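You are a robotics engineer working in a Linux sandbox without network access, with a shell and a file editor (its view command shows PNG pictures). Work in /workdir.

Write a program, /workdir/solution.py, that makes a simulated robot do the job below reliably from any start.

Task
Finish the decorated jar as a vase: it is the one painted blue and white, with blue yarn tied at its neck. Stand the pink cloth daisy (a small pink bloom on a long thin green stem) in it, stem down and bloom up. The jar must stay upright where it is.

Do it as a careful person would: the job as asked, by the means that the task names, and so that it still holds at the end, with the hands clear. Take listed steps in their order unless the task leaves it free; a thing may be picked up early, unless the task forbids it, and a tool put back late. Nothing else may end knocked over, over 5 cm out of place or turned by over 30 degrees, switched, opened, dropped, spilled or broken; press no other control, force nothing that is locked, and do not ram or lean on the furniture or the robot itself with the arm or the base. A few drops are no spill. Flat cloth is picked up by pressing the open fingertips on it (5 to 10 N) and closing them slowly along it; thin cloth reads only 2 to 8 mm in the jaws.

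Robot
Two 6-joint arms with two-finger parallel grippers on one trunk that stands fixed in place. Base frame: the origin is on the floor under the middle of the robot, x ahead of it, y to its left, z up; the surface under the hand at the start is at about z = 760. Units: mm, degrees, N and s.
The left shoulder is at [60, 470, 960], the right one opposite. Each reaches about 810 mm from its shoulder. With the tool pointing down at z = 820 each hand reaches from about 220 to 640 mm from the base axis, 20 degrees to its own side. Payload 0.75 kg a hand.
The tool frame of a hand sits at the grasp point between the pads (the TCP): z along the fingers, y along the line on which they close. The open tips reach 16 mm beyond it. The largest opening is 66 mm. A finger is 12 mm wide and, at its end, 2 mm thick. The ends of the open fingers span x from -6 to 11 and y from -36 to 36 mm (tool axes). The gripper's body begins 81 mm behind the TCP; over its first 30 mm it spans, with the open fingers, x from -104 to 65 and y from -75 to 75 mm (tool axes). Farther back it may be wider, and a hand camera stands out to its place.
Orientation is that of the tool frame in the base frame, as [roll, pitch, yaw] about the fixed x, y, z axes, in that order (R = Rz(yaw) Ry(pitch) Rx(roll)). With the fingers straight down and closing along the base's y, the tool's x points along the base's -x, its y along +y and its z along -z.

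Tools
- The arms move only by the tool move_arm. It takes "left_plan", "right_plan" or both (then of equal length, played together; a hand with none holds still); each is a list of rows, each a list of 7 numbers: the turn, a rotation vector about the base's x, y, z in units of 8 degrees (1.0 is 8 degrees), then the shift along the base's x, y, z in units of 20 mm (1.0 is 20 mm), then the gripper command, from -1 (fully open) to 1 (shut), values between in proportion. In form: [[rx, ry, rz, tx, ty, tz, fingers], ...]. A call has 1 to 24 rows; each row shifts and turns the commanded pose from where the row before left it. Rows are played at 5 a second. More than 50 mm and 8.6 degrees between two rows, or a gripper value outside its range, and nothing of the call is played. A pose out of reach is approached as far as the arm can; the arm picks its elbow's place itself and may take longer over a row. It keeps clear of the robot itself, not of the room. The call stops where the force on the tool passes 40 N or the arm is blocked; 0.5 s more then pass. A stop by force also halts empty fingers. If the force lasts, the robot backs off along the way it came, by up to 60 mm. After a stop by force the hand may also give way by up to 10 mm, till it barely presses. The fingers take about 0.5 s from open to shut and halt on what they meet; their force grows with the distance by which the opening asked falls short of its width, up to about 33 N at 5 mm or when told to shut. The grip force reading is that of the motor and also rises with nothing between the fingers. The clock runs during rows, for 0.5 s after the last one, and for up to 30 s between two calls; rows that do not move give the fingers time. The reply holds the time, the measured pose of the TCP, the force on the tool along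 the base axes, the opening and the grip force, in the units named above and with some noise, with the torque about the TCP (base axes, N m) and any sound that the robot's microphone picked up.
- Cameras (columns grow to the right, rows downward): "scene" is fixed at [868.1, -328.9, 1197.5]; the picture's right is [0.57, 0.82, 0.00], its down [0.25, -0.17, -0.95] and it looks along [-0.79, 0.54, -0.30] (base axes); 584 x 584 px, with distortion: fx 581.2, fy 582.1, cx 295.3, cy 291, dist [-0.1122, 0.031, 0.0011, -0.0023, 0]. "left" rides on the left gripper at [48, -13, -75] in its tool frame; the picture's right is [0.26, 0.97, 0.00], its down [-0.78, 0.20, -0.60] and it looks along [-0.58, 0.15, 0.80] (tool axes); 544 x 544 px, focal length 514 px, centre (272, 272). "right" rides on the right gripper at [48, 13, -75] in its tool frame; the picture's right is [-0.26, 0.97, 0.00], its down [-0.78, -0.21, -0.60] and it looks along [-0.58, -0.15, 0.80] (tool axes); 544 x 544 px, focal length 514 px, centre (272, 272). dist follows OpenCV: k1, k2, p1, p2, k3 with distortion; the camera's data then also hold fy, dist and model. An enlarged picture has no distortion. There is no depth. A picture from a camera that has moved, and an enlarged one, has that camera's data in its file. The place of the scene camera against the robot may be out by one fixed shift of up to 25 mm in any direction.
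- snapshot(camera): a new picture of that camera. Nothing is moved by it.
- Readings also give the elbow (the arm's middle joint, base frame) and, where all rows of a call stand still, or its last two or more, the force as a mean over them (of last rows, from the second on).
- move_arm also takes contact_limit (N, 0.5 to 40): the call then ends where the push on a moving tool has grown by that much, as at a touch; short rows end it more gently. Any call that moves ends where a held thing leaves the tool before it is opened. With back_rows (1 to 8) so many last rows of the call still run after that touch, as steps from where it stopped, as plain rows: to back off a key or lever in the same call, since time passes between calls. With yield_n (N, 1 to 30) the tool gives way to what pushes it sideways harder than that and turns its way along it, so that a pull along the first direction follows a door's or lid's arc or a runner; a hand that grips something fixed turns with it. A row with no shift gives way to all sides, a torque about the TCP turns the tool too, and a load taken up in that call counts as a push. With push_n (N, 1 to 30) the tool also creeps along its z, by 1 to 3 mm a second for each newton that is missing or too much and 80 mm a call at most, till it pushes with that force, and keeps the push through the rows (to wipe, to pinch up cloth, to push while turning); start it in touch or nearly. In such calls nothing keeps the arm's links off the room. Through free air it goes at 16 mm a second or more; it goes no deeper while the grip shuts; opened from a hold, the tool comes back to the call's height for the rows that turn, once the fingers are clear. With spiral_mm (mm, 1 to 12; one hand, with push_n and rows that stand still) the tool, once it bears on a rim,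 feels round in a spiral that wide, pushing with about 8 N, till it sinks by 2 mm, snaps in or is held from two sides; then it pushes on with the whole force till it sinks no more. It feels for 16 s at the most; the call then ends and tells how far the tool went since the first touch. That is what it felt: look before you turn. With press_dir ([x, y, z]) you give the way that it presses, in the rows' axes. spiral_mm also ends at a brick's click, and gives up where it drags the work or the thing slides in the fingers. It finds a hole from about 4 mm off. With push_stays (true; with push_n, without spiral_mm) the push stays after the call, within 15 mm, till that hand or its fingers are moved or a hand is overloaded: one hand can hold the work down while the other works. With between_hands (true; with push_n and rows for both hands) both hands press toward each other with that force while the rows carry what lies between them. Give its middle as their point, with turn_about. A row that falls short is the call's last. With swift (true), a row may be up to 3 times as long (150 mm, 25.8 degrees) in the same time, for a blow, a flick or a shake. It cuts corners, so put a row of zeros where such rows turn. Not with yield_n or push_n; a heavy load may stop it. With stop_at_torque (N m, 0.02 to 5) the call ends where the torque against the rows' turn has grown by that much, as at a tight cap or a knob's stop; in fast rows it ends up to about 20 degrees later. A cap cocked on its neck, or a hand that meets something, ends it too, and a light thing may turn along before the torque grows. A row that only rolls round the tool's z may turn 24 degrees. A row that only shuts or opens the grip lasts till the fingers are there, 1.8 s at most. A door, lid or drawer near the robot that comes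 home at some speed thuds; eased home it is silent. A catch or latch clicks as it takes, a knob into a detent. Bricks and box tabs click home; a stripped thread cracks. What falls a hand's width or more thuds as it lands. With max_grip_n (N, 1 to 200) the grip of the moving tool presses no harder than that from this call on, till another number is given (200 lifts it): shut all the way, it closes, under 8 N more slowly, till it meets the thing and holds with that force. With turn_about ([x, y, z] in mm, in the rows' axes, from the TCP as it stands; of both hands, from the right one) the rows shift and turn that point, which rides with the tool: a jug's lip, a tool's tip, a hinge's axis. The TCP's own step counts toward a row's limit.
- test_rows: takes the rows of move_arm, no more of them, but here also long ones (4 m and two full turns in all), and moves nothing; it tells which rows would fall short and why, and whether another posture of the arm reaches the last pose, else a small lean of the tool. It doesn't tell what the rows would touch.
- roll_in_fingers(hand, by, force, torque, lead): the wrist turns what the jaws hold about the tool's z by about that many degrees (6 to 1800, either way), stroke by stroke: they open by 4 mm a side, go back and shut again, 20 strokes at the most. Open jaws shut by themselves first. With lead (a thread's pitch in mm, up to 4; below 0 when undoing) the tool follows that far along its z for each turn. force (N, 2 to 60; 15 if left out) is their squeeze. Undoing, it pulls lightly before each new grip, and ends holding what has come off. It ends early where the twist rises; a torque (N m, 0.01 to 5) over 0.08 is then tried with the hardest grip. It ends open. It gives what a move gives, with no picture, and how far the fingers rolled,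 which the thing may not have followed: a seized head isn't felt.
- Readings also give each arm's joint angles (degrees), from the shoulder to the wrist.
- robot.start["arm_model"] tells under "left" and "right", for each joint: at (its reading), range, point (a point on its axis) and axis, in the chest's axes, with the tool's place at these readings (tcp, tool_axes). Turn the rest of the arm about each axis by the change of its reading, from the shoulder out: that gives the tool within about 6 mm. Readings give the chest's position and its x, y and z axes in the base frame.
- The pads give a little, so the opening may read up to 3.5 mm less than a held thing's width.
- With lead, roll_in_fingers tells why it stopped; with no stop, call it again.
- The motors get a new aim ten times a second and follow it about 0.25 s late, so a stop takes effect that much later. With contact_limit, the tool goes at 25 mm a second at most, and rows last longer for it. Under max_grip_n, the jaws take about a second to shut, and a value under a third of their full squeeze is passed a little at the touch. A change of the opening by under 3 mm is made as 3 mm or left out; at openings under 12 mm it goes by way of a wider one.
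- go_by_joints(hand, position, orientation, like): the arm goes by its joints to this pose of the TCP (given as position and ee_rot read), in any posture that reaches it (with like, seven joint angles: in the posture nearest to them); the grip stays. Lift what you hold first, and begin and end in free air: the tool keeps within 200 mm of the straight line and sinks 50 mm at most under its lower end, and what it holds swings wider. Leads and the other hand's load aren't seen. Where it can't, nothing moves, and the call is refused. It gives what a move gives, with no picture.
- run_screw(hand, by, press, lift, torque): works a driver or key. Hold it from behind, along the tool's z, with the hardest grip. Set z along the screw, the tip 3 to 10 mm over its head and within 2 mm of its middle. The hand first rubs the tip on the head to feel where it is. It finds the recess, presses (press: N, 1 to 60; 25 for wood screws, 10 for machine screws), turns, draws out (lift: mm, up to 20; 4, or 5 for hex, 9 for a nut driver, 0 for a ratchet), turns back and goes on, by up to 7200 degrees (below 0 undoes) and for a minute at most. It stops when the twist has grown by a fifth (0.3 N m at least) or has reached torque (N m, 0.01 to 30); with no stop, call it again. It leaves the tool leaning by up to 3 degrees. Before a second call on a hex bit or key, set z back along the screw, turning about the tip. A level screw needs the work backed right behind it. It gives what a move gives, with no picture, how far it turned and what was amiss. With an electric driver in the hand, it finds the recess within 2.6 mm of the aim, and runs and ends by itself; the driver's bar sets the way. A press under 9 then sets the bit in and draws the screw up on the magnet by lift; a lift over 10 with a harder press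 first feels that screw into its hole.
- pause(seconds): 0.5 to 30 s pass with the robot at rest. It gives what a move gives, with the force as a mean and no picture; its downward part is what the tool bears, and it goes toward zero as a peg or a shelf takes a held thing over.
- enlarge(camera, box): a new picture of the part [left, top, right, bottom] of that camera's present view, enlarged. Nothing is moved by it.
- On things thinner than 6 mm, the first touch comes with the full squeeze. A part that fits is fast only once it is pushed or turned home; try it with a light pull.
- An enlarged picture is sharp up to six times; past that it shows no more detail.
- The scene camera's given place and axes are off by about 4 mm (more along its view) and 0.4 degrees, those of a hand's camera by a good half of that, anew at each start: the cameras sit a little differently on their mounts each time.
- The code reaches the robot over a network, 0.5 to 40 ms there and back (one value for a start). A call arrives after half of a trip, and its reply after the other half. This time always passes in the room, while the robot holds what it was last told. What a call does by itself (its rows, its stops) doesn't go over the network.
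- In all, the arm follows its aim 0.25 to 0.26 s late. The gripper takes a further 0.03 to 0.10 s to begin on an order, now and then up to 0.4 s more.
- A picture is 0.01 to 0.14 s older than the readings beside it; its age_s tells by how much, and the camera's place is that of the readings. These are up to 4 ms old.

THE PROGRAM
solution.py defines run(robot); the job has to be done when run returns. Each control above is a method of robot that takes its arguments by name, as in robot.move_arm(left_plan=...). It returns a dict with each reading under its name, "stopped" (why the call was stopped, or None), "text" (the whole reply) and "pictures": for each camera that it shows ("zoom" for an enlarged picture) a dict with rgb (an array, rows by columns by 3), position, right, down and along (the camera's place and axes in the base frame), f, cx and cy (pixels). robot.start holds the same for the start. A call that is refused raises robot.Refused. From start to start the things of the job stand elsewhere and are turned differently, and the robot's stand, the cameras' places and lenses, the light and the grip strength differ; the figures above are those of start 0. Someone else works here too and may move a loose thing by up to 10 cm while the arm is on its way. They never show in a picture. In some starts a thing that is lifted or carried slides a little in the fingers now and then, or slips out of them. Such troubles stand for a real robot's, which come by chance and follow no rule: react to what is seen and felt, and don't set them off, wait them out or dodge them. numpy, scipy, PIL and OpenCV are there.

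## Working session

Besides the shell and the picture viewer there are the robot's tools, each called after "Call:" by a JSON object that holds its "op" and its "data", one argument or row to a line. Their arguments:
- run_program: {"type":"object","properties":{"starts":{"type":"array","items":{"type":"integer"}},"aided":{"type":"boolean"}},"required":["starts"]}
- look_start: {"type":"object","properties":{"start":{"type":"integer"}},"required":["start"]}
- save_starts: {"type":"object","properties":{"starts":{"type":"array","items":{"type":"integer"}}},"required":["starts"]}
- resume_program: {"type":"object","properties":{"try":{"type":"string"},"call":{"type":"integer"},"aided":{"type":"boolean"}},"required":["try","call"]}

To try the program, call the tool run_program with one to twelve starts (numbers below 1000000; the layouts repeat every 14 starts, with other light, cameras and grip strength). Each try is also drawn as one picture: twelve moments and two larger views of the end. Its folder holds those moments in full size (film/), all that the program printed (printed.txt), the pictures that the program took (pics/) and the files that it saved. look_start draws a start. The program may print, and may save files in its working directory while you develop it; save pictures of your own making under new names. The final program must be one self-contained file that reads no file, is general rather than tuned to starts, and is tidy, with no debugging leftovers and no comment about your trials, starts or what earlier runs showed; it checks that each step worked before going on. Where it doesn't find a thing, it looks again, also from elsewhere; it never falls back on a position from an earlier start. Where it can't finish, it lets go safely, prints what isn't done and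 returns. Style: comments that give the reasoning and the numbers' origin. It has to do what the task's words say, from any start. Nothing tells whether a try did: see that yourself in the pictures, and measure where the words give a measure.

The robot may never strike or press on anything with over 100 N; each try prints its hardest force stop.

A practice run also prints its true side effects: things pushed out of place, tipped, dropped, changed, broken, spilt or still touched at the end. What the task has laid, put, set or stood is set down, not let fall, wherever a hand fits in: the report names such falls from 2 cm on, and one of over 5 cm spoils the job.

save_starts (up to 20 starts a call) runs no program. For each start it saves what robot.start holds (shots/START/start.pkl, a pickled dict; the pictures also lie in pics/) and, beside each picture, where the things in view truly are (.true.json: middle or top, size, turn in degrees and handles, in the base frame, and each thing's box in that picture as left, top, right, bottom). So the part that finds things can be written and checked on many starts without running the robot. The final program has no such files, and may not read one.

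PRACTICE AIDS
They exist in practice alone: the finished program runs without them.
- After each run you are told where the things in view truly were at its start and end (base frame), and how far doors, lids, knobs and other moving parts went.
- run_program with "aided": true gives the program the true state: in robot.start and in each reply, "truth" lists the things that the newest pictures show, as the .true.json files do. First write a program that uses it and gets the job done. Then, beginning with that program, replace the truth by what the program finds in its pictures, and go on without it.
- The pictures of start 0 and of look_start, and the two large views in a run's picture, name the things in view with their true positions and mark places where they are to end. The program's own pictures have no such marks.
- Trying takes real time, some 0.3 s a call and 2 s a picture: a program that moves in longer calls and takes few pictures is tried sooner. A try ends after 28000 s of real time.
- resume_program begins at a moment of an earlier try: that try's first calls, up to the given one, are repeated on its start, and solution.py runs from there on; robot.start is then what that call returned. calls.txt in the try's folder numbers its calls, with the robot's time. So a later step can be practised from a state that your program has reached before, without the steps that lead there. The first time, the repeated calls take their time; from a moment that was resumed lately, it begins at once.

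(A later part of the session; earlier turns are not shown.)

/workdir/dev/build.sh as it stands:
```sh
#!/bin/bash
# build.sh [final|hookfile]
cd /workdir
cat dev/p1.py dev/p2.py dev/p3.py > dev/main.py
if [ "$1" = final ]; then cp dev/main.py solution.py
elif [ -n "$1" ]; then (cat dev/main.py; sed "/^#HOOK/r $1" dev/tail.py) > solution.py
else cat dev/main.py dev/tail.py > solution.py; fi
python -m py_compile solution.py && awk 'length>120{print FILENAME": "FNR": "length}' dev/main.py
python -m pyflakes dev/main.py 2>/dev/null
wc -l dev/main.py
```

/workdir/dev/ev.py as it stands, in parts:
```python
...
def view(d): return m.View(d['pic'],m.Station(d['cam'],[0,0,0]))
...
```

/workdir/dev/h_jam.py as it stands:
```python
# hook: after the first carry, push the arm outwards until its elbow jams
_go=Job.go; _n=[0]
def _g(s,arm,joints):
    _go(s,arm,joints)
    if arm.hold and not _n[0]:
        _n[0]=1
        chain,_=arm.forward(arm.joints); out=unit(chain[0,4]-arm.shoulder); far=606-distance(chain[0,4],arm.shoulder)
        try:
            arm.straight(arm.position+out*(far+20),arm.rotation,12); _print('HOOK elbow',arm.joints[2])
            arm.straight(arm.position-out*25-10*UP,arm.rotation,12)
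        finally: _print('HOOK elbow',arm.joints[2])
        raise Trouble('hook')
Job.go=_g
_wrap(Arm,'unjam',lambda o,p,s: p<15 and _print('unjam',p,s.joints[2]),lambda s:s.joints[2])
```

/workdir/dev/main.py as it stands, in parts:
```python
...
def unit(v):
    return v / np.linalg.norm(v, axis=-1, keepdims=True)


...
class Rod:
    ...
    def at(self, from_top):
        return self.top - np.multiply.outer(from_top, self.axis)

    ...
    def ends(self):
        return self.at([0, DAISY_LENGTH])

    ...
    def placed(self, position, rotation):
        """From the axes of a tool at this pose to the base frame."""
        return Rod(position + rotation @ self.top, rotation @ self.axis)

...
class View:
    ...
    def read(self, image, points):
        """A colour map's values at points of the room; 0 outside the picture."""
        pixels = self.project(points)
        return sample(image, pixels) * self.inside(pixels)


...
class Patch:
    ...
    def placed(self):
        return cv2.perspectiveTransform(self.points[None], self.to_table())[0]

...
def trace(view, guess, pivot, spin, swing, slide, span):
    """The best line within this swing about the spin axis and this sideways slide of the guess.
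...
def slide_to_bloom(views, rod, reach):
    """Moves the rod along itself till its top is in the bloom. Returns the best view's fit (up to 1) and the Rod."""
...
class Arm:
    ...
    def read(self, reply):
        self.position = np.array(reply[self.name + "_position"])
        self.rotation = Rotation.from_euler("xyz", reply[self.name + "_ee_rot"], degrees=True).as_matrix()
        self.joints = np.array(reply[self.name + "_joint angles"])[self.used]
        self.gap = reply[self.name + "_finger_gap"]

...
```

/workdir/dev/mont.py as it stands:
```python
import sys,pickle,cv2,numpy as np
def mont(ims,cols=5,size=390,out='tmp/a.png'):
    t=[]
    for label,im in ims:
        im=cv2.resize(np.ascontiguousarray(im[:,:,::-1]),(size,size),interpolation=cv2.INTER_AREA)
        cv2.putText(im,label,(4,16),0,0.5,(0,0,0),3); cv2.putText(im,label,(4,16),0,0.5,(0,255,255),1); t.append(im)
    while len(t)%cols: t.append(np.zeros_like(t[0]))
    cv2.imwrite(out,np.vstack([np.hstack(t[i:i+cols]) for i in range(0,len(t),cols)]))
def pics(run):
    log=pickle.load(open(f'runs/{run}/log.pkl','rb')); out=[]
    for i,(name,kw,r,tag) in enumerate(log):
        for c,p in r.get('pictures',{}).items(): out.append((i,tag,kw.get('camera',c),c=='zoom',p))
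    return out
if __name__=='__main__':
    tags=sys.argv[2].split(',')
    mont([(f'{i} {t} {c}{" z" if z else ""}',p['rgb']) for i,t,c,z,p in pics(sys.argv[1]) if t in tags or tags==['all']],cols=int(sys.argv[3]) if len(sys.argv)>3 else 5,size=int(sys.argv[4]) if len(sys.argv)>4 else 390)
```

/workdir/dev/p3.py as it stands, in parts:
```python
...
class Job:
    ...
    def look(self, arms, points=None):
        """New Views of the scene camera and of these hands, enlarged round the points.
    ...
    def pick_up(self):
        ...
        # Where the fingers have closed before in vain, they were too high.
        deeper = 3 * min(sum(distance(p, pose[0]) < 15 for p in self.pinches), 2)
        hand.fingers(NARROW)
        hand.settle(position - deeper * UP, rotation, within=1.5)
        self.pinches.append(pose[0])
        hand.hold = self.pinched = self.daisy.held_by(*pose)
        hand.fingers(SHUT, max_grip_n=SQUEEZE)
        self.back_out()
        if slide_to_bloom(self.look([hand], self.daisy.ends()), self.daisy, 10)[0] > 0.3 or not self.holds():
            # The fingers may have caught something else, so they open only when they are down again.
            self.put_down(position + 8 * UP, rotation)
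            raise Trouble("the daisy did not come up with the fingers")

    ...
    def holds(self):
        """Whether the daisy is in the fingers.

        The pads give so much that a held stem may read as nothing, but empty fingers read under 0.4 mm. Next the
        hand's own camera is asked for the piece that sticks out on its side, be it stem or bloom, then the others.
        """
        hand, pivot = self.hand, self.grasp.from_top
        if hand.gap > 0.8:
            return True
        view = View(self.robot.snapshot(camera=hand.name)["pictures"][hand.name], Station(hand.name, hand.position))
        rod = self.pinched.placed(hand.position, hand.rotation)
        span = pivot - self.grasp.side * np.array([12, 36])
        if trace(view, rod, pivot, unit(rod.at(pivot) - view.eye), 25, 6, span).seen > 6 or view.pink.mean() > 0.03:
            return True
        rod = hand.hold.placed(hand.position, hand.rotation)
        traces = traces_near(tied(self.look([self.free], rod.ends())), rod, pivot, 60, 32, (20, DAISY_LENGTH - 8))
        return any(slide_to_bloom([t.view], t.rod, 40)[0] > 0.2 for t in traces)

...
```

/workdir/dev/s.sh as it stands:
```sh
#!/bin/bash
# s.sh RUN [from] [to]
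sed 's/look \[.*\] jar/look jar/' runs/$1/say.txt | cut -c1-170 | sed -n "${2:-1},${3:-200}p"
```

Call:
{"op": "run_program", "data": {
  "starts": [33,34,35,36,39,46,47,48,49,50,51,52],
  "aided": true
}}

```text
start 33: the program ran to its end; ended at 68 s after 82 calls; force stops 0; side effects: none; picture: runs/011_start33/film.png
truly, at the start (base frame, mm): cloth daisy middle [377.0, 164.0, 781.0], turned -150.0 degrees; leaf-patterned jar middle [488.0, -59.0, 827.0], turned -97.0 degrees; length of yarn middle [396.0, 74.0, 752.0]; banding wheel head middle [630.0, 320.0, 814.0], turned to -0.0 degrees (shut 0.0, open 360.0)
truly, at the end (base frame, mm): cloth daisy middle [485.0, -59.0, 869.0], turned -78.0 degrees; leaf-patterned jar middle [488.0, -59.0, 827.0], turned -97.0 degrees; length of yarn middle [396.0, 74.0, 752.0]; banding wheel head middle [630.0, 320.0, 814.0], turned to -0.0 degrees (shut 0.0, open 360.0)
truly, parts that move: banding wheel head turns from 0 (shut) to 360 (open) degrees: -0 at the start, -0 to -0 on the way, -0 at the end
HOOK 5 Grasp(from_top=32, side=1, tilt=5, roll=10) True
The daisy stands in the jar.
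cpu 13

start 34: the program ran to its end; ended at 72 s after 87 calls; force stops 0; side effects: none; picture: runs/011_start34/film.png
truly, at the start (base frame, mm): cloth daisy middle [498.0, 105.0, 781.0], turned 75.0 degrees; leaf-patterned jar middle [458.0, -85.0, 827.0], turned 63.0 degrees
truly, at the end (base frame, mm): cloth daisy middle [464.0, -80.0, 868.0], turned -31.0 degrees; leaf-patterned jar middle [458.0, -85.0, 827.0], turned 63.0 degrees; length of yarn middle [487.0, -241.0, 708.0]
truly, parts that move: banding wheel head turns from 0 (shut) to 360 (open) degrees: -0 at the start, -0 to -0 on the way, -0 at the end
HOOK 5 Grasp(from_top=32, side=1, tilt=5, roll=10) True
The daisy stands in the jar.
cpu 9

start 35: the program ran to its end; ended at 122 s after 140 calls; force stops 0; side effects: none; picture: runs/011_start35/film.png
truly, at the start (base frame, mm): cloth daisy middle [419.0, 76.0, 781.0], turned 98.0 degrees; leaf-patterned jar middle [443.0, -114.0, 827.0], turned 1.0 degrees; length of yarn middle [327.0, -226.0, 767.0]
truly, at the end (base frame, mm): cloth daisy middle [439.0, -131.0, 864.0], turned -31.0 degrees; leaf-patterned jar middle [443.0, -114.0, 827.0], turned 1.0 degrees; length of yarn middle [327.0, -226.0, 767.0]
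truly, parts that move: banding wheel head turns from 0 (shut) to 360 (open) degrees: -0 at the start, -0 to -0 on the way, -0 at the end
HOOK 0 Grasp(from_top=32, side=1, tilt=5, roll=0) True
Trouble: the daisy did not come up with the fingers
The daisy stands in the jar.
cpu 17

start 36: the program ran to its end; ended at 78 s after 88 calls; force stops 0; side effects: none; picture: runs/011_start36/film.png
truly, at the start (base frame, mm): cloth daisy middle [459.0, 78.0, 781.0], turned 7.0 degrees; leaf-patterned jar middle [489.0, -51.0, 827.0], turned 152.0 degrees
truly, at the end (base frame, mm): cloth daisy middle [494.0, -38.0, 867.0], turned -8.0 degrees; leaf-patterned jar middle [489.0, -51.0, 827.0], turned 152.0 degrees; length of yarn middle [618.0, -169.0, 768.0]
truly, parts that move: banding wheel head turns from 0 (shut) to 360 (open) degrees: -0 at the start, -0 to -0 on the way, -0 at the end
HOOK 0 Grasp(from_top=32, side=1, tilt=-5, roll=-10) True
The daisy stands in the jar.
cpu 11

start 39: the program ran to its end; ended at 129 s after 139 calls; force stops 0; side effects: none; picture: runs/011_start39/film.png
truly, at the start (base frame, mm): cloth daisy middle [443.0, 162.0, 781.0], turned -106.0 degrees; leaf-patterned jar middle [503.0, -88.0, 827.0], turned -121.0 degrees; length of yarn middle [468.0, 69.0, 762.0]
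truly, at the end (base frame, mm): cloth daisy middle [524.0, -98.0, 859.0], turned 6.0 degrees; leaf-patterned jar middle [503.0, -88.0, 827.0], turned -121.0 degrees; length of yarn middle [468.0, 69.0, 762.0]
truly, parts that move: banding wheel head turns from 0 (shut) to 360 (open) degrees: -0 at the start, -0 to -0 on the way, -0 at the end
HOOK 2 Grasp(from_top=170, side=-1, tilt=5, roll=0) False
The daisy stands in the jar.
cpu 19

start 46: the program ran to its end; ended at 126 s after 129 calls; force stops 0; side effects: none; picture: runs/011_start46/film.png
truly, at the start (base frame, mm): cloth daisy middle [406.0, 242.0, 781.0], turned -35.0 degrees; leaf-patterned jar middle [411.0, -44.0, 827.0], turned 176.0 degrees; length of yarn middle [536.0, 59.0, 767.0]
truly, at the end (base frame, mm): cloth daisy middle [411.0, -47.0, 869.0], turned -88.0 degrees; leaf-patterned jar middle [411.0, -44.0, 827.0], turned 176.0 degrees; length of yarn middle [536.0, 59.0, 767.0]
truly, parts that move: banding wheel head turns from 0 (shut) to 360 (open) degrees: -0 at the start, -0 to -0 on the way, -0 at the end
HOOK 5 Grasp(from_top=32, side=1, tilt=-15, roll=10) True
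Trouble: the daisy did not come up with the fingers
The daisy stands in the jar.
cpu 15

start 47: the program ran to its end; ended at 68 s after 79 calls; force stops 0; side effects: none; picture: runs/011_start47/film.png
truly, at the start (base frame, mm): cloth daisy middle [377.0, 164.0, 781.0], turned -150.0 degrees; leaf-patterned jar middle [488.0, -59.0, 827.0], turned -97.0 degrees; length of yarn middle [396.0, 74.0, 752.0]; banding wheel head middle [630.0, 320.0, 814.0], turned to -0.0 degrees (shut 0.0, open 360.0)
truly, at the end (base frame, mm): cloth daisy middle [488.0, -59.0, 869.0], turned -95.0 degrees; leaf-patterned jar middle [488.0, -59.0, 827.0], turned -97.0 degrees; length of yarn middle [396.0, 74.0, 752.0]; banding wheel middle [630.0, 320.0, 781.0], turned -90.0 degrees
truly, parts that move: banding wheel head turns from 0 (shut) to 360 (open) degrees: -0 at the start, -0 to -0 on the way, -0 at the end
HOOK 0 Grasp(from_top=32, side=1, tilt=5, roll=0) True
The daisy stands in the jar.
cpu 10

start 48: the program ran to its end; ended at 125 s after 141 calls; force stops 0; side effects: none; picture: runs/011_start48/film.png
truly, at the start (base frame, mm): cloth daisy middle [498.0, 105.0, 781.0], turned 75.0 degrees; leaf-patterned jar middle [458.0, -85.0, 827.0], turned 63.0 degrees
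truly, at the end (base frame, mm): cloth daisy middle [467.0, -77.0, 866.0], turned -23.0 degrees; leaf-patterned jar middle [458.0, -85.0, 827.0], turned 63.0 degrees; length of yarn middle [487.0, -241.0, 708.0]
truly, parts that move: banding wheel head turns from 0 (shut) to 360 (open) degrees: -0 at the start, -0 to -0 on the way, -0 at the end
HOOK 1 Grasp(from_top=135, side=-1, tilt=15, roll=0) False
The daisy stands in the jar.
cpu 17

start 49: the program ran to its end; ended at 136 s after 138 calls; force stops 0; side effects: none; picture: runs/011_start49/film.png
truly, at the start (base frame, mm): cloth daisy middle [419.0, 75.0, 781.0], turned 98.0 degrees; leaf-patterned jar middle [443.0, -114.0, 827.0], turned 1.0 degrees; length of yarn middle [327.0, -226.0, 767.0]
truly, at the end (base frame, mm): cloth daisy middle [442.0, -116.0, 869.0], turned -13.0 degrees; leaf-patterned jar middle [443.0, -114.0, 827.0], turned 1.0 degrees; length of yarn middle [327.0, -226.0, 767.0]
truly, parts that move: banding wheel head turns from 0 (shut) to 360 (open) degrees: -0 at the start, -0 to -0 on the way, -0 at the end
HOOK 4 Grasp(from_top=32, side=1, tilt=-30, roll=0) False
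The daisy stands in the jar.
cpu 15

start 50: the program ran to its end; ended at 70 s after 85 calls; force stops 0; side effects: none; picture: runs/011_start50/film.png
truly, at the start (base frame, mm): cloth daisy middle [459.0, 78.0, 781.0], turned 7.0 degrees; leaf-patterned jar middle [489.0, -51.0, 827.0], turned 152.0 degrees
truly, at the end (base frame, mm): cloth daisy middle [489.0, -54.0, 869.0], turned -36.0 degrees; leaf-patterned jar middle [489.0, -51.0, 827.0], turned 152.0 degrees; length of yarn middle [618.0, -169.0, 768.0]
truly, parts that move: banding wheel head turns from 0 (shut) to 360 (open) degrees: -0 at the start, -0 to -0 on the way, -0 at the end
HOOK 5 None None
The daisy stands in the jar.
cpu 12

start 51: the program ran to its end; ended at 73 s after 81 calls; force stops 0; side effects: none; picture: runs/011_start51/film.png
truly, at the start (base frame, mm): cloth daisy middle [333.0, 88.0, 781.0], turned -72.0 degrees; leaf-patterned jar middle [460.0, -29.0, 827.0], turned -79.0 degrees; length of yarn middle [314.0, 61.0, 761.0]
truly, at the end (base frame, mm): cloth daisy middle [460.0, -29.0, 869.0], turned -86.0 degrees; leaf-patterned jar middle [460.0, -29.0, 827.0], turned -79.0 degrees; length of yarn middle [312.0, 61.0, 760.0]; banding wheel head middle [630.0, 320.0, 814.0], turned to -0.0 degrees (shut 0.0, open 360.0); banding wheel middle [630.0, 320.0, 781.0], turned -90.0 degrees
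truly, parts that move: banding wheel head turns from 0 (shut) to 360 (open) degrees: -0 at the start, -0 to -0 on the way, -0 at the end
HOOK 3 None None
The daisy stands in the jar.
cpu 14

start 52: the program ran to its end; ended at 71 s after 84 calls; force stops 0; side effects: none; picture: runs/011_start52/film.png
truly, at the start (base frame, mm): cloth daisy middle [370.0, 247.0, 781.0], turned -93.0 degrees; leaf-patterned jar middle [472.0, -84.0, 827.0], turned -82.0 degrees; length of yarn middle [358.0, 28.0, 710.0]; banding wheel head middle [680.0, 320.0, 814.0], turned to -0.0 degrees (shut 0.0, open 360.0)
truly, at the end (base frame, mm): cloth daisy middle [468.0, -85.0, 869.0], turned -70.0 degrees; leaf-patterned jar middle [472.0, -84.0, 827.0], turned -82.0 degrees; length of yarn middle [358.0, 28.0, 710.0]; banding wheel head middle [680.0, 320.0, 814.0], turned to -0.0 degrees (shut 0.0, open 360.0)
truly, parts that move: banding wheel head turns from 0 (shut) to 360 (open) degrees: -0 at the start, -0 to -0 on the way, -0 at the end
HOOK 0 Grasp(from_top=32, side=1, tilt=5, roll=0) True
The daisy stands in the jar.
cpu 10
```

```bash
cd /workdir && for r in 35 46; do dev/s.sh 011_start$r | cut -c1-130 | grep -B22 PRINT.Trouble; echo; done; python - <<'EOF'
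import sys; sys.path.insert(0,'dev')
from mont import *
ims=[]
for run in ('011_start35','011_start46'):
    L=[(i,t,c,z,p) for i,t,c,z,p in pics(run) if t in('pick_up','holds') and i<60]
    own=[x for x in L if x[2]=='left' and not x[3]]
    k=[x for x in own][:5]
    ims+=[(f'{run[-2:]} {i} {t} {c}',p['rgb']) for i,t,c,z,p in k[1:5]]
mont(ims,cols=4,size=400)
EOF
```

```text
[15 12s]   lying moved [-0.7  4.8 -0.3] height [16.7  0.8] 
[19 19s]     settle left [ 0.7 -0.   2.3] calls 4 
[23 20s] look jar None 
[23 20s]     traces ['l'] [('l', 178, 189)] spread 0 
[23 20s]     traces ['s'] [('s', 112, 189)] spread 0 
[23 20s]     bloom 0.83 slid -8.7 
[23 20s]   lying moved [ 0.4 -0.3 -2. ] height [14.7  0. ] 
[25 22s]     settle left [0.7 0.4 0. ] calls 2 
[29 24s] look jar None 
[29 24s]     traces ['l'] [('l', 172, 189)] spread 0 
[29 24s]     traces ['s'] [('s', 60, 189)] spread 0 
[29 24s]     bloom 0.82 slid 4.9 
[29 24s]   lying moved [-0.3 -0.1  1.1] height [15.8  0.2] 
[30 25s]     settle left [0.3 0.6 0.7] calls 1 
[31 27s] fingers 0.4 gap 20.0 at [411.1 151.8 796.4] 
[33 29s]     settle left [ 0.   0.  -0.4] calls 2 
[34 31s] fingers 1.0 gap 0.0 at [412.3 152.2 780.9] 
[39 34s] look jar [ 444.7 -107.6  760. ] 
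[39 34s]     bloom 0.35 slid -6.6 
[41 38s]     settle left [ 1.6 -0.5 -0.6] calls 2 
[43 42s] fingers -0.3 gap 43.2 at [409.4 153.8 785.1] 
[44 44s] PUT DOWN 
[44 44s] PRINT Trouble: the daisy did not come up with the fingers 

[17 20s]   lying moved [-1.2  2.1 -1.4] height [15.7  1.4] 
[18 24s]     settle left [ 0.  -0.1  0.1] calls 1 
[22 25s] look jar [413.9 -51.9 760. ] 
[22 25s]     traces ['l'] [('l', 88, 136)] spread 0 
[22 25s]     traces ['s'] [('s', 83, 189)] spread 0 
[22 25s]     bloom 0.8 slid -5.1 
[22 25s]   lying moved [-1.9  1.4 -0.8] height [14.9  0.8] 
[23 27s]     settle left [-0.3  0.3 -1. ] calls 1 
[27 28s] look jar [413.9 -51.3 760. ] 
[27 28s]     traces ['l'] [('l', 59, 111)] spread 0 
[27 28s]     traces ['s'] [('s', 48, 189)] spread 0 
[27 28s]     bloom 0.84 slid 6.0 
[27 28s]   lying moved [0.3 0.  0.7] height [15.6 -0.9] 
[31 32s]     settle left [ 0.5 -2.   2.5] calls 4 
[32 34s] fingers 0.4 gap 20.1 at [466.6 208.2 795.4] 
[34 36s]     settle left [-0.5 -0.4  0.9] calls 2 
[35 38s] fingers 1.0 gap 1.6 at [466.3 207.8 779.7] 
[40 42s] look jar [413.8 -51.  760. ] 
[40 42s]     bloom 0.55 slid 5.5 
[42 46s]     settle left [-0.   0.2  1. ] calls 2 
[44 50s] fingers -0.3 gap 43.4 at [467.3 206.5 789.6] 
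[45 52s] PUT DOWN 
[45 52s] PRINT Trouble: the daisy did not come up with the fingers 
```

View /workdir/tmp/a.png

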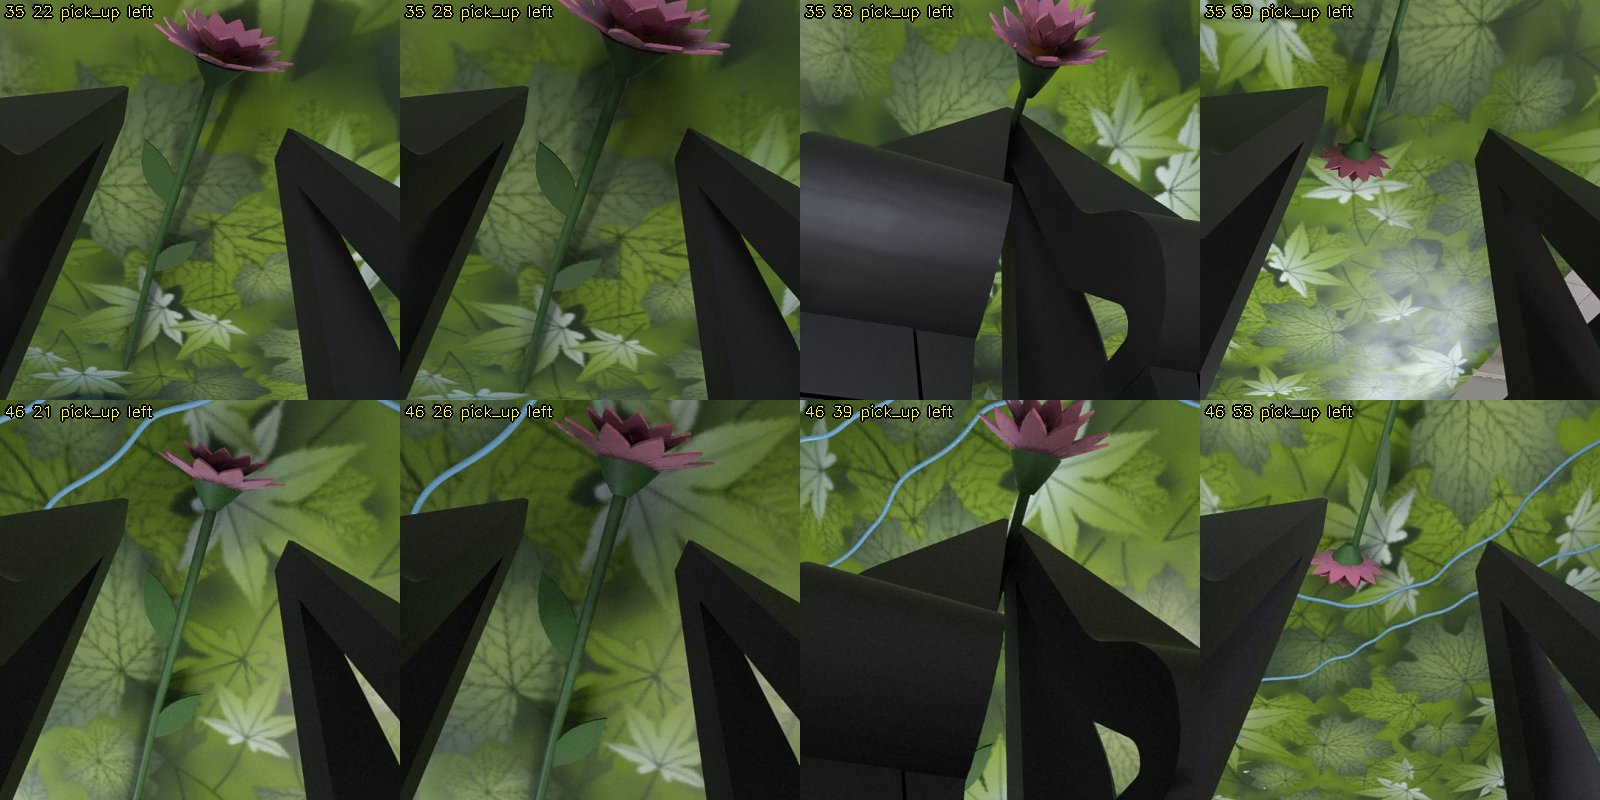

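```bash
cd /workdir && python - <<'EOF'
p=open('dev/p3.py').read()
old=p[p.index("        if slide_to_bloom(self.look([hand], self.daisy.ends())"):p.index("            # The fingers may have caught something else")]
new='''        # A camera on the bloom's side sees the lifted bloom in line with where it lay, and is not asked.
        views = self.look([hand if self.grasp.side < 0 else self.free], self.daisy.ends())
        if slide_to_bloom(views, self.daisy, 10)[0] > 0.3 or not self.holds():
'''
p=p.replace(old,new)
old=p[p.index("        if trace(view, rod, pivot, unit(rod.at(pivot)"):p.index("        rod = hand.hold.placed(hand.position, hand.rotation)\n        traces")]
new='''        # A quarter of that piece is more than chance gives; a held bloom fills 3 % of the picture.
        if trace(view, rod, pivot, unit(rod.at(pivot) - view.eye), 25, 6, span).seen > 6:
            return True
        if self.grasp.side > 0 and view.pink.mean() > 0.015:
            return True
'''
p=p.replace(old,new)
open('dev/p3.py','w').write(p)
EOF
dev/build.sh dev/h_jam.py
```

```text
1425 dev/main.py
```

Call:
{"op": "run_program", "data": {
  "starts": [53,55,57,58],
  "aided": true
}}

```text
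start 53: the program ran to its end; ended at 85 s after 101 calls; force stops 0; side effects: none; picture: runs/012_start53/film.png
truly, at the start (base frame, mm): cloth daisy middle [443.0, 162.0, 781.0], turned -106.0 degrees; leaf-patterned jar middle [503.0, -88.0, 827.0], turned -121.0 degrees; length of yarn middle [468.0, 69.0, 762.0]
truly, at the end (base frame, mm): cloth daisy middle [504.0, -88.0, 869.0], turned -63.0 degrees; leaf-patterned jar middle [503.0, -88.0, 827.0], turned -121.0 degrees; length of yarn middle [468.0, 69.0, 762.0]; banding wheel head middle [680.0, 270.0, 814.0], turned to -0.0 degrees (shut 0.0, open 360.0); banding wheel middle [680.0, 270.0, 781.0], turned -90.0 degrees
truly, parts that move: banding wheel head turns from 0 (shut) to 360 (open) degrees: -0 at the start, -0 to -0 on the way, -0 at the end
HOOK elbow 17.5
HOOK elbow 46.8
Trouble: hook
The daisy stands in the jar.
cpu 12

start 55: the program ran to its end; ended at 85 s after 88 calls; force stops 0; side effects: none; picture: runs/012_start55/film.png
truly, at the start (base frame, mm): cloth daisy middle [427.0, -12.0, 781.0], turned 146.0 degrees; leaf-patterned jar middle [479.0, -318.0, 827.0], turned 106.0 degrees; banding wheel head middle [630.0, 120.0, 814.0], turned to -0.0 degrees (shut 0.0, open 360.0)
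truly, at the end (base frame, mm): cloth daisy middle [483.0, -321.0, 868.0], turned 54.0 degrees; leaf-patterned jar middle [479.0, -318.0, 827.0], turned 106.0 degrees; length of yarn middle [618.0, -401.0, 767.0]
truly, parts that move: banding wheel head turns from 0 (shut) to 360 (open) degrees: -0 at the start, -0 to -0 on the way, -0 at the end
HOOK elbow 17.2
HOOK elbow 47.5
Trouble: hook
The daisy stands in the jar.
cpu 14

start 57: the program ran to its end; ended at 122 s after 140 calls; force stops 0; side effects: none; picture: runs/012_start57/film.png
truly, at the start (base frame, mm): cloth daisy middle [405.0, 232.0, 781.0], turned -93.0 degrees; leaf-patterned jar middle [536.0, -87.0, 827.0], turned 67.0 degrees; banding wheel head middle [630.0, 320.0, 814.0], turned to -0.0 degrees (shut 0.0, open 360.0)
truly, at the end (base frame, mm): cloth daisy middle [556.0, -89.0, 860.0], turned -22.0 degrees; leaf-patterned jar middle [536.0, -87.0, 827.0], turned 67.0 degrees; length of yarn middle [592.0, -238.0, 767.0]
truly, parts that move: banding wheel head turns from 0 (shut) to 360 (open) degrees: -0 at the start, -0 to -0 on the way, -0 at the end; white tea light button slides from 0 (shut) to 2 (open) mm: -0 at the start, -0 to -0 on the way, -0 at the end
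Trouble: the daisy is no longer where it was seen
HOOK elbow 14.8
HOOK elbow 48.0
Trouble: hook
The daisy stands in the jar.
cpu 20

start 58: the program ran to its end; ended at 168 s after 176 calls; force stops 0; side effects: none; picture: runs/012_start58/film.png
truly, at the start (base frame, mm): cloth daisy middle [216.0, -702.0, 781.0], turned -162.0 degrees; leaf-patterned jar middle [34.0, -927.0, 827.0], turned 44.0 degrees
truly, at the end (base frame, mm): cloth daisy middle [26.0, -925.0, 869.0], turned -108.0 degrees; leaf-patterned jar middle [34.0, -927.0, 827.0], turned 44.0 degrees; pearl flower middle [-444.0, -955.0, 762.0], turned 180.0 degrees; pearl flower middle [-444.0, -975.0, 762.0], turned -95.0 degrees; pearl flower middle [-444.0, -995.0, 762.0], turned -10.0 degrees; pearl flower middle [-462.0, -955.0, 762.0], turned -163.0 degrees; pearl flower middle [-462.0, -975.0, 762.0], turned -78.0 degrees; spare foam leaf middle [-418.0, -1066.0, 761.0], turned -30.0 degrees; pearl flower middle [-462.0, -995.0, 762.0], turned 7.0 degrees; pearl flower middle [-480.0, -955.0, 762.0], turned -146.0 degrees; pearl flower middle [-480.0, -975.0, 762.0], turned -61.0 degrees; backing card middle [-480.0, -975.0, 760.0], turned 180.0 degrees; pearl flower middle [-480.0, -995.0, 762.0], turned 24.0 degrees; spare foam leaf middle [-415.0, -1098.0, 761.0], turned -85.0 degrees; pearl flower middle [-498.0, -955.0, 762.0], turned -129.0 degrees; pearl flower middle [-498.0, -975.0, 762.0], turned -44.0 degrees
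truly, parts that move: banding wheel head turns from 0 (shut) to 360 (open) degrees: -0 at the start, -0 to -0 on the way, -0 at the end; leaf punch lever turns from 0 (shut) to 14 (open) degrees: -0 at the start, -0 to -0 on the way, -0 at the end; yellow tea light button slides from 0 (shut) to 2 (open) mm: -0 at the start, -0 to -0 on the way, -0 at the end; glue gun trigger turns from 0 (shut) to 22 (open) degrees: -0 at the start, -0 to -0 on the way, -0 at the end
HOOK elbow 15.5
HOOK elbow 47.4
Trouble: hook
Trouble: the daisy is no longer where it was seen
Trouble: the daisy is no longer where it was seen
Trouble: the daisy is no longer where it was seen
Trouble: the daisy is no longer where it was seen
Trouble: the daisy is no longer where it was seen
Not done: the daisy was not seen standing in the jar.
cpu 33
```

```bash
cd /workdir && dev/s.sh 012_start58 | cut -c1-140 | sed -n '/fingers -1/,$p' | head -75; echo; dev/s.sh 012_start57 | cut -c1-140 | grep -B12 -A14 "no longer"
```

```text
[80 83s] fingers -1.0 gap 65.9 at [  23.  -932.9  946.5] 
[87 90s] look jar [  21.5 -933.5  760. ] 
[87 90s] aim left False [ 94.7  14.9  38.1  -2.6  91.9 -11.1] 
[87 90s] stands False 
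[91 92s] look jar [  21.7 -934.2  760. ] 
[92 92s]     bloom 0.18 slid 15.9 
[92 92s]    resting scene 0 [[-346.2 -927.6  910.4]  [-510.5 -935.3  771.9]] 
[93 92s]     bloom 0.45 slid 17.0 
[93 92s]    resting left 0 [[-386.1 -960.4  911.1]  [-354.2 -799.   772.7]] 
[94 92s]     bloom 0.28 slid -7.2 
[94 92s]    resting scene -5 [[-625.9 -912.6  778.9]  [-419.6 -970.5  761.1]] 
[95 92s]     bloom 0.56 slid 2.9 
[95 92s]    resting scene 128 [[-343.7 -976.1  779.7]  [-134.3 -930.7  761.9]] 
[95 92s] spot [[-343.7 -976.1  779.7]  [-134.3 -930.7  761.9]] 
[100 94s] look jar [  21.6 -933.7  760. ] 
[100 94s] aim left False [ 94.7  14.9  38.1  -2.6  91.9 -11.1] 
[100 94s] stands False 
[100 94s] plan (81, 'right', (32, -1, -15, 0), 320) cpu 0.3 
[100 94s] aim left False [ 94.7  14.9  38.1  -2.6  91.9 -11.1] 
[102 103s] park left 
[108 108s] look jar [  21.9 -935.4  760. ] 
[108 108s]     traces ['r'] [] spread 0 
[108 108s] PRINT Trouble: the daisy is no longer where it was seen 
[112 111s] look jar [  23.1 -934.7  760. ] 
[113 111s]     bloom 0.55 slid 2.8 
[113 111s]    resting scene 129 [[-345.  -978.   779.7]  [-135.7 -932.2  761.9]] 
[113 111s]     bloom 0.15 slid -19.7 
[113 111s]    resting right 0 [[-555.5 -929.8  777.9]  [-768.6 -908.2  760.1]] 
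[113 111s]     bloom 0.25 slid -15.6 
[113 111s]    resting right -6 [[-640.  -918.6  778.2]  [-851.9 -950.6  760.4]] 
[113 111s] spot [[-345.  -978.   779.7]  [-135.7 -932.2  761.9]] 
[117 113s] look jar [  22.  -935.1  760. ] 
[117 113s] aim left False [-0.5 -9.8 92.8 -0.3 97.2 -0.8] 
[117 113s] stands False 
[117 113s] plan (109, 'right', (32, -1, -15, 0), 320) cpu 0.4 
[117 113s] aim left False [-0.5 -9.8 92.8 -0.3 97.2 -0.8] 
[118 115s] park left 
[124 117s] look jar [  21.  -935.8  760. ] 
[124 117s]     traces ['r'] [] spread 0 
[124 117s] PRINT Trouble: the daisy is no longer where it was seen 
[128 119s] look jar [  22.7 -935.5  760. ] 
[129 119s]     bloom 0.56 slid 3.3 
[129 119s]    resting scene 127 [[-345.7 -979.1  779.8]  [-136.5 -932.9  762. ]] 
[129 119s]     bloom 0.12 slid -18.0 
[129 119s]    resting right 0 [[-554.8 -920.8  778. ]  [-768.4 -937.   760.2]] 
[129 119s]     bloom 0.26 slid -16.2 
[129 119s]    resting right -6 [[-639.8 -920.1  778.2]  [-853.4 -937.2  760.4]] 
[129 119s] spot [[-345.7 -979.1  779.8]  [-136.5 -932.9  762. ]] 
[133 121s] look jar [  22.  -935.7  760. ] 
[133 121s] aim left False [ -0.5 -10.7  94.4   0.2  96.7  -0.4] 
[133 121s] stands False 
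[133 121s] plan (115, 'right', (32, 1, -15, 10), 220) cpu 0.2 
[133 121s] aim left False [ -0.5 -10.7  94.4   0.2  96.7  -0.4] 
[134 123s] park left 
[141 134s] look jar [  22.2 -935.6  760. ] 
[141 134s]     traces ['r'] [] spread 0 
[141 134s] PRINT Trouble: the daisy is no longer where it was seen 
[145 136s] look jar [  22.8 -935.5  760. ] 
[146 136s]     bloom 0.56 slid 2.1 
[146 136s]    resting scene 130 [[-345.2 -977.9  779.7]  [-135.7 -933.   761.9]] 
[147 136s]     bloom 0.56 slid 2.5 
[147 136s]    resting scene 125 [[-345.3 -978.1  779.7]  [-135.8 -933.1  761.9]] 
[147 136s] spot [[-345.2 -977.9  779.7]  [-135.7 -933.   761.9]] 
[151 138s] look jar [  23.2 -935.6  760. ] 
[151 138s] aim left False [  0.1 -11.1  94.7  -0.1  96.3   0.1] 
[151 138s] stands False 
[151 138s] plan (134, 'right', (32, -1, -15, 0), 320) cpu 0.3 
[151 138s] aim left False [  0.1 -11.1  94.7  -0.1  96.3   0.1] 
[152 140s] park left 
[159 150s] look jar [  21.6 -935.8  760. ] 
[159 150s]     traces ['r'] [] spread 0 
[159 150s] PRINT Trouble: the daisy is no longer where it was seen 
[163 153s] look jar [  22.6 -935.4  760. ] 
[164 153s]     bloom 0.57 slid 3.3 
[164 153s]    resting scene 130 [[-346.7 -978.7  779.8]  [-137.3 -933.3  762. ]] 

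[8 2s]    resting right 4 [[ 849.3 -561.3  780.3]  [1062.8 -542.9  762.5]] 
[8 2s] spot [[401.  123.7 779.3]  [413.8 337.5 761.5]] 
[8 2s] plan (61, 'left', (32, -1, 5, 0), 290) cpu 0.6 
[9 7s] aim right True [ 76.4   8.8  72.9 -24.4  92.7  58.7] 
[15 14s] look jar [532.7 -87.3 760. ] 
[15 14s]     traces ['l'] [('l', 49, 63)] spread 0 
[15 14s]     traces ['s', 'r'] [('s', 149, 189)] spread 0 
[15 14s]     bloom 0.65 slid -1.2 
[15 14s]   lying moved [-1.7 -2.  -0.7] height [15.9  2. ] 
[17 18s]     settle left [-0.   0.6  0.9] calls 2 
[21 19s] look jar [533.4 -88.  760. ] 
[21 19s]     traces ['l'] [] spread 0 
[21 19s] PRINT Trouble: the daisy is no longer where it was seen 
[26 22s] look jar [534.2 -86.3 760. ] 
[27 22s]     bloom 0.14 slid 2.5 
[27 22s]    resting scene 0 [[ 535.1 -690.4  779.7]  [ 539.4 -904.7  761.9]] 
[28 22s]     bloom 0.11 slid 16.2 
[28 22s]    resting scene 0 [[ 525.3 -584.3  780.8]  [ 520.3 -798.5  763. ]] 
[29 22s]     bloom 0.64 slid -0.2 
[29 22s]    resting scene 123 [[380.  189.3 779.5]  [391.  403.3 761.7]] 
[29 22s] spot [[380.  189.3 779.5]  [391.  403.3 761.7]] 
[34 25s] look jar [533.6 -86.3 760. ] 
[35 31s] aim right True [  1.4  35.4  25.4  27.3 118.5 -89.2] 
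[40 32s] look jar [536.1 -87.2 760. ] 
[41 38s] aim right True [ 53.1 -17.8  99.5  -9.8  78.7   7.7] 
[46 39s] look jar [533.9 -88.1 760. ] 
[46 39s] stands False 
```

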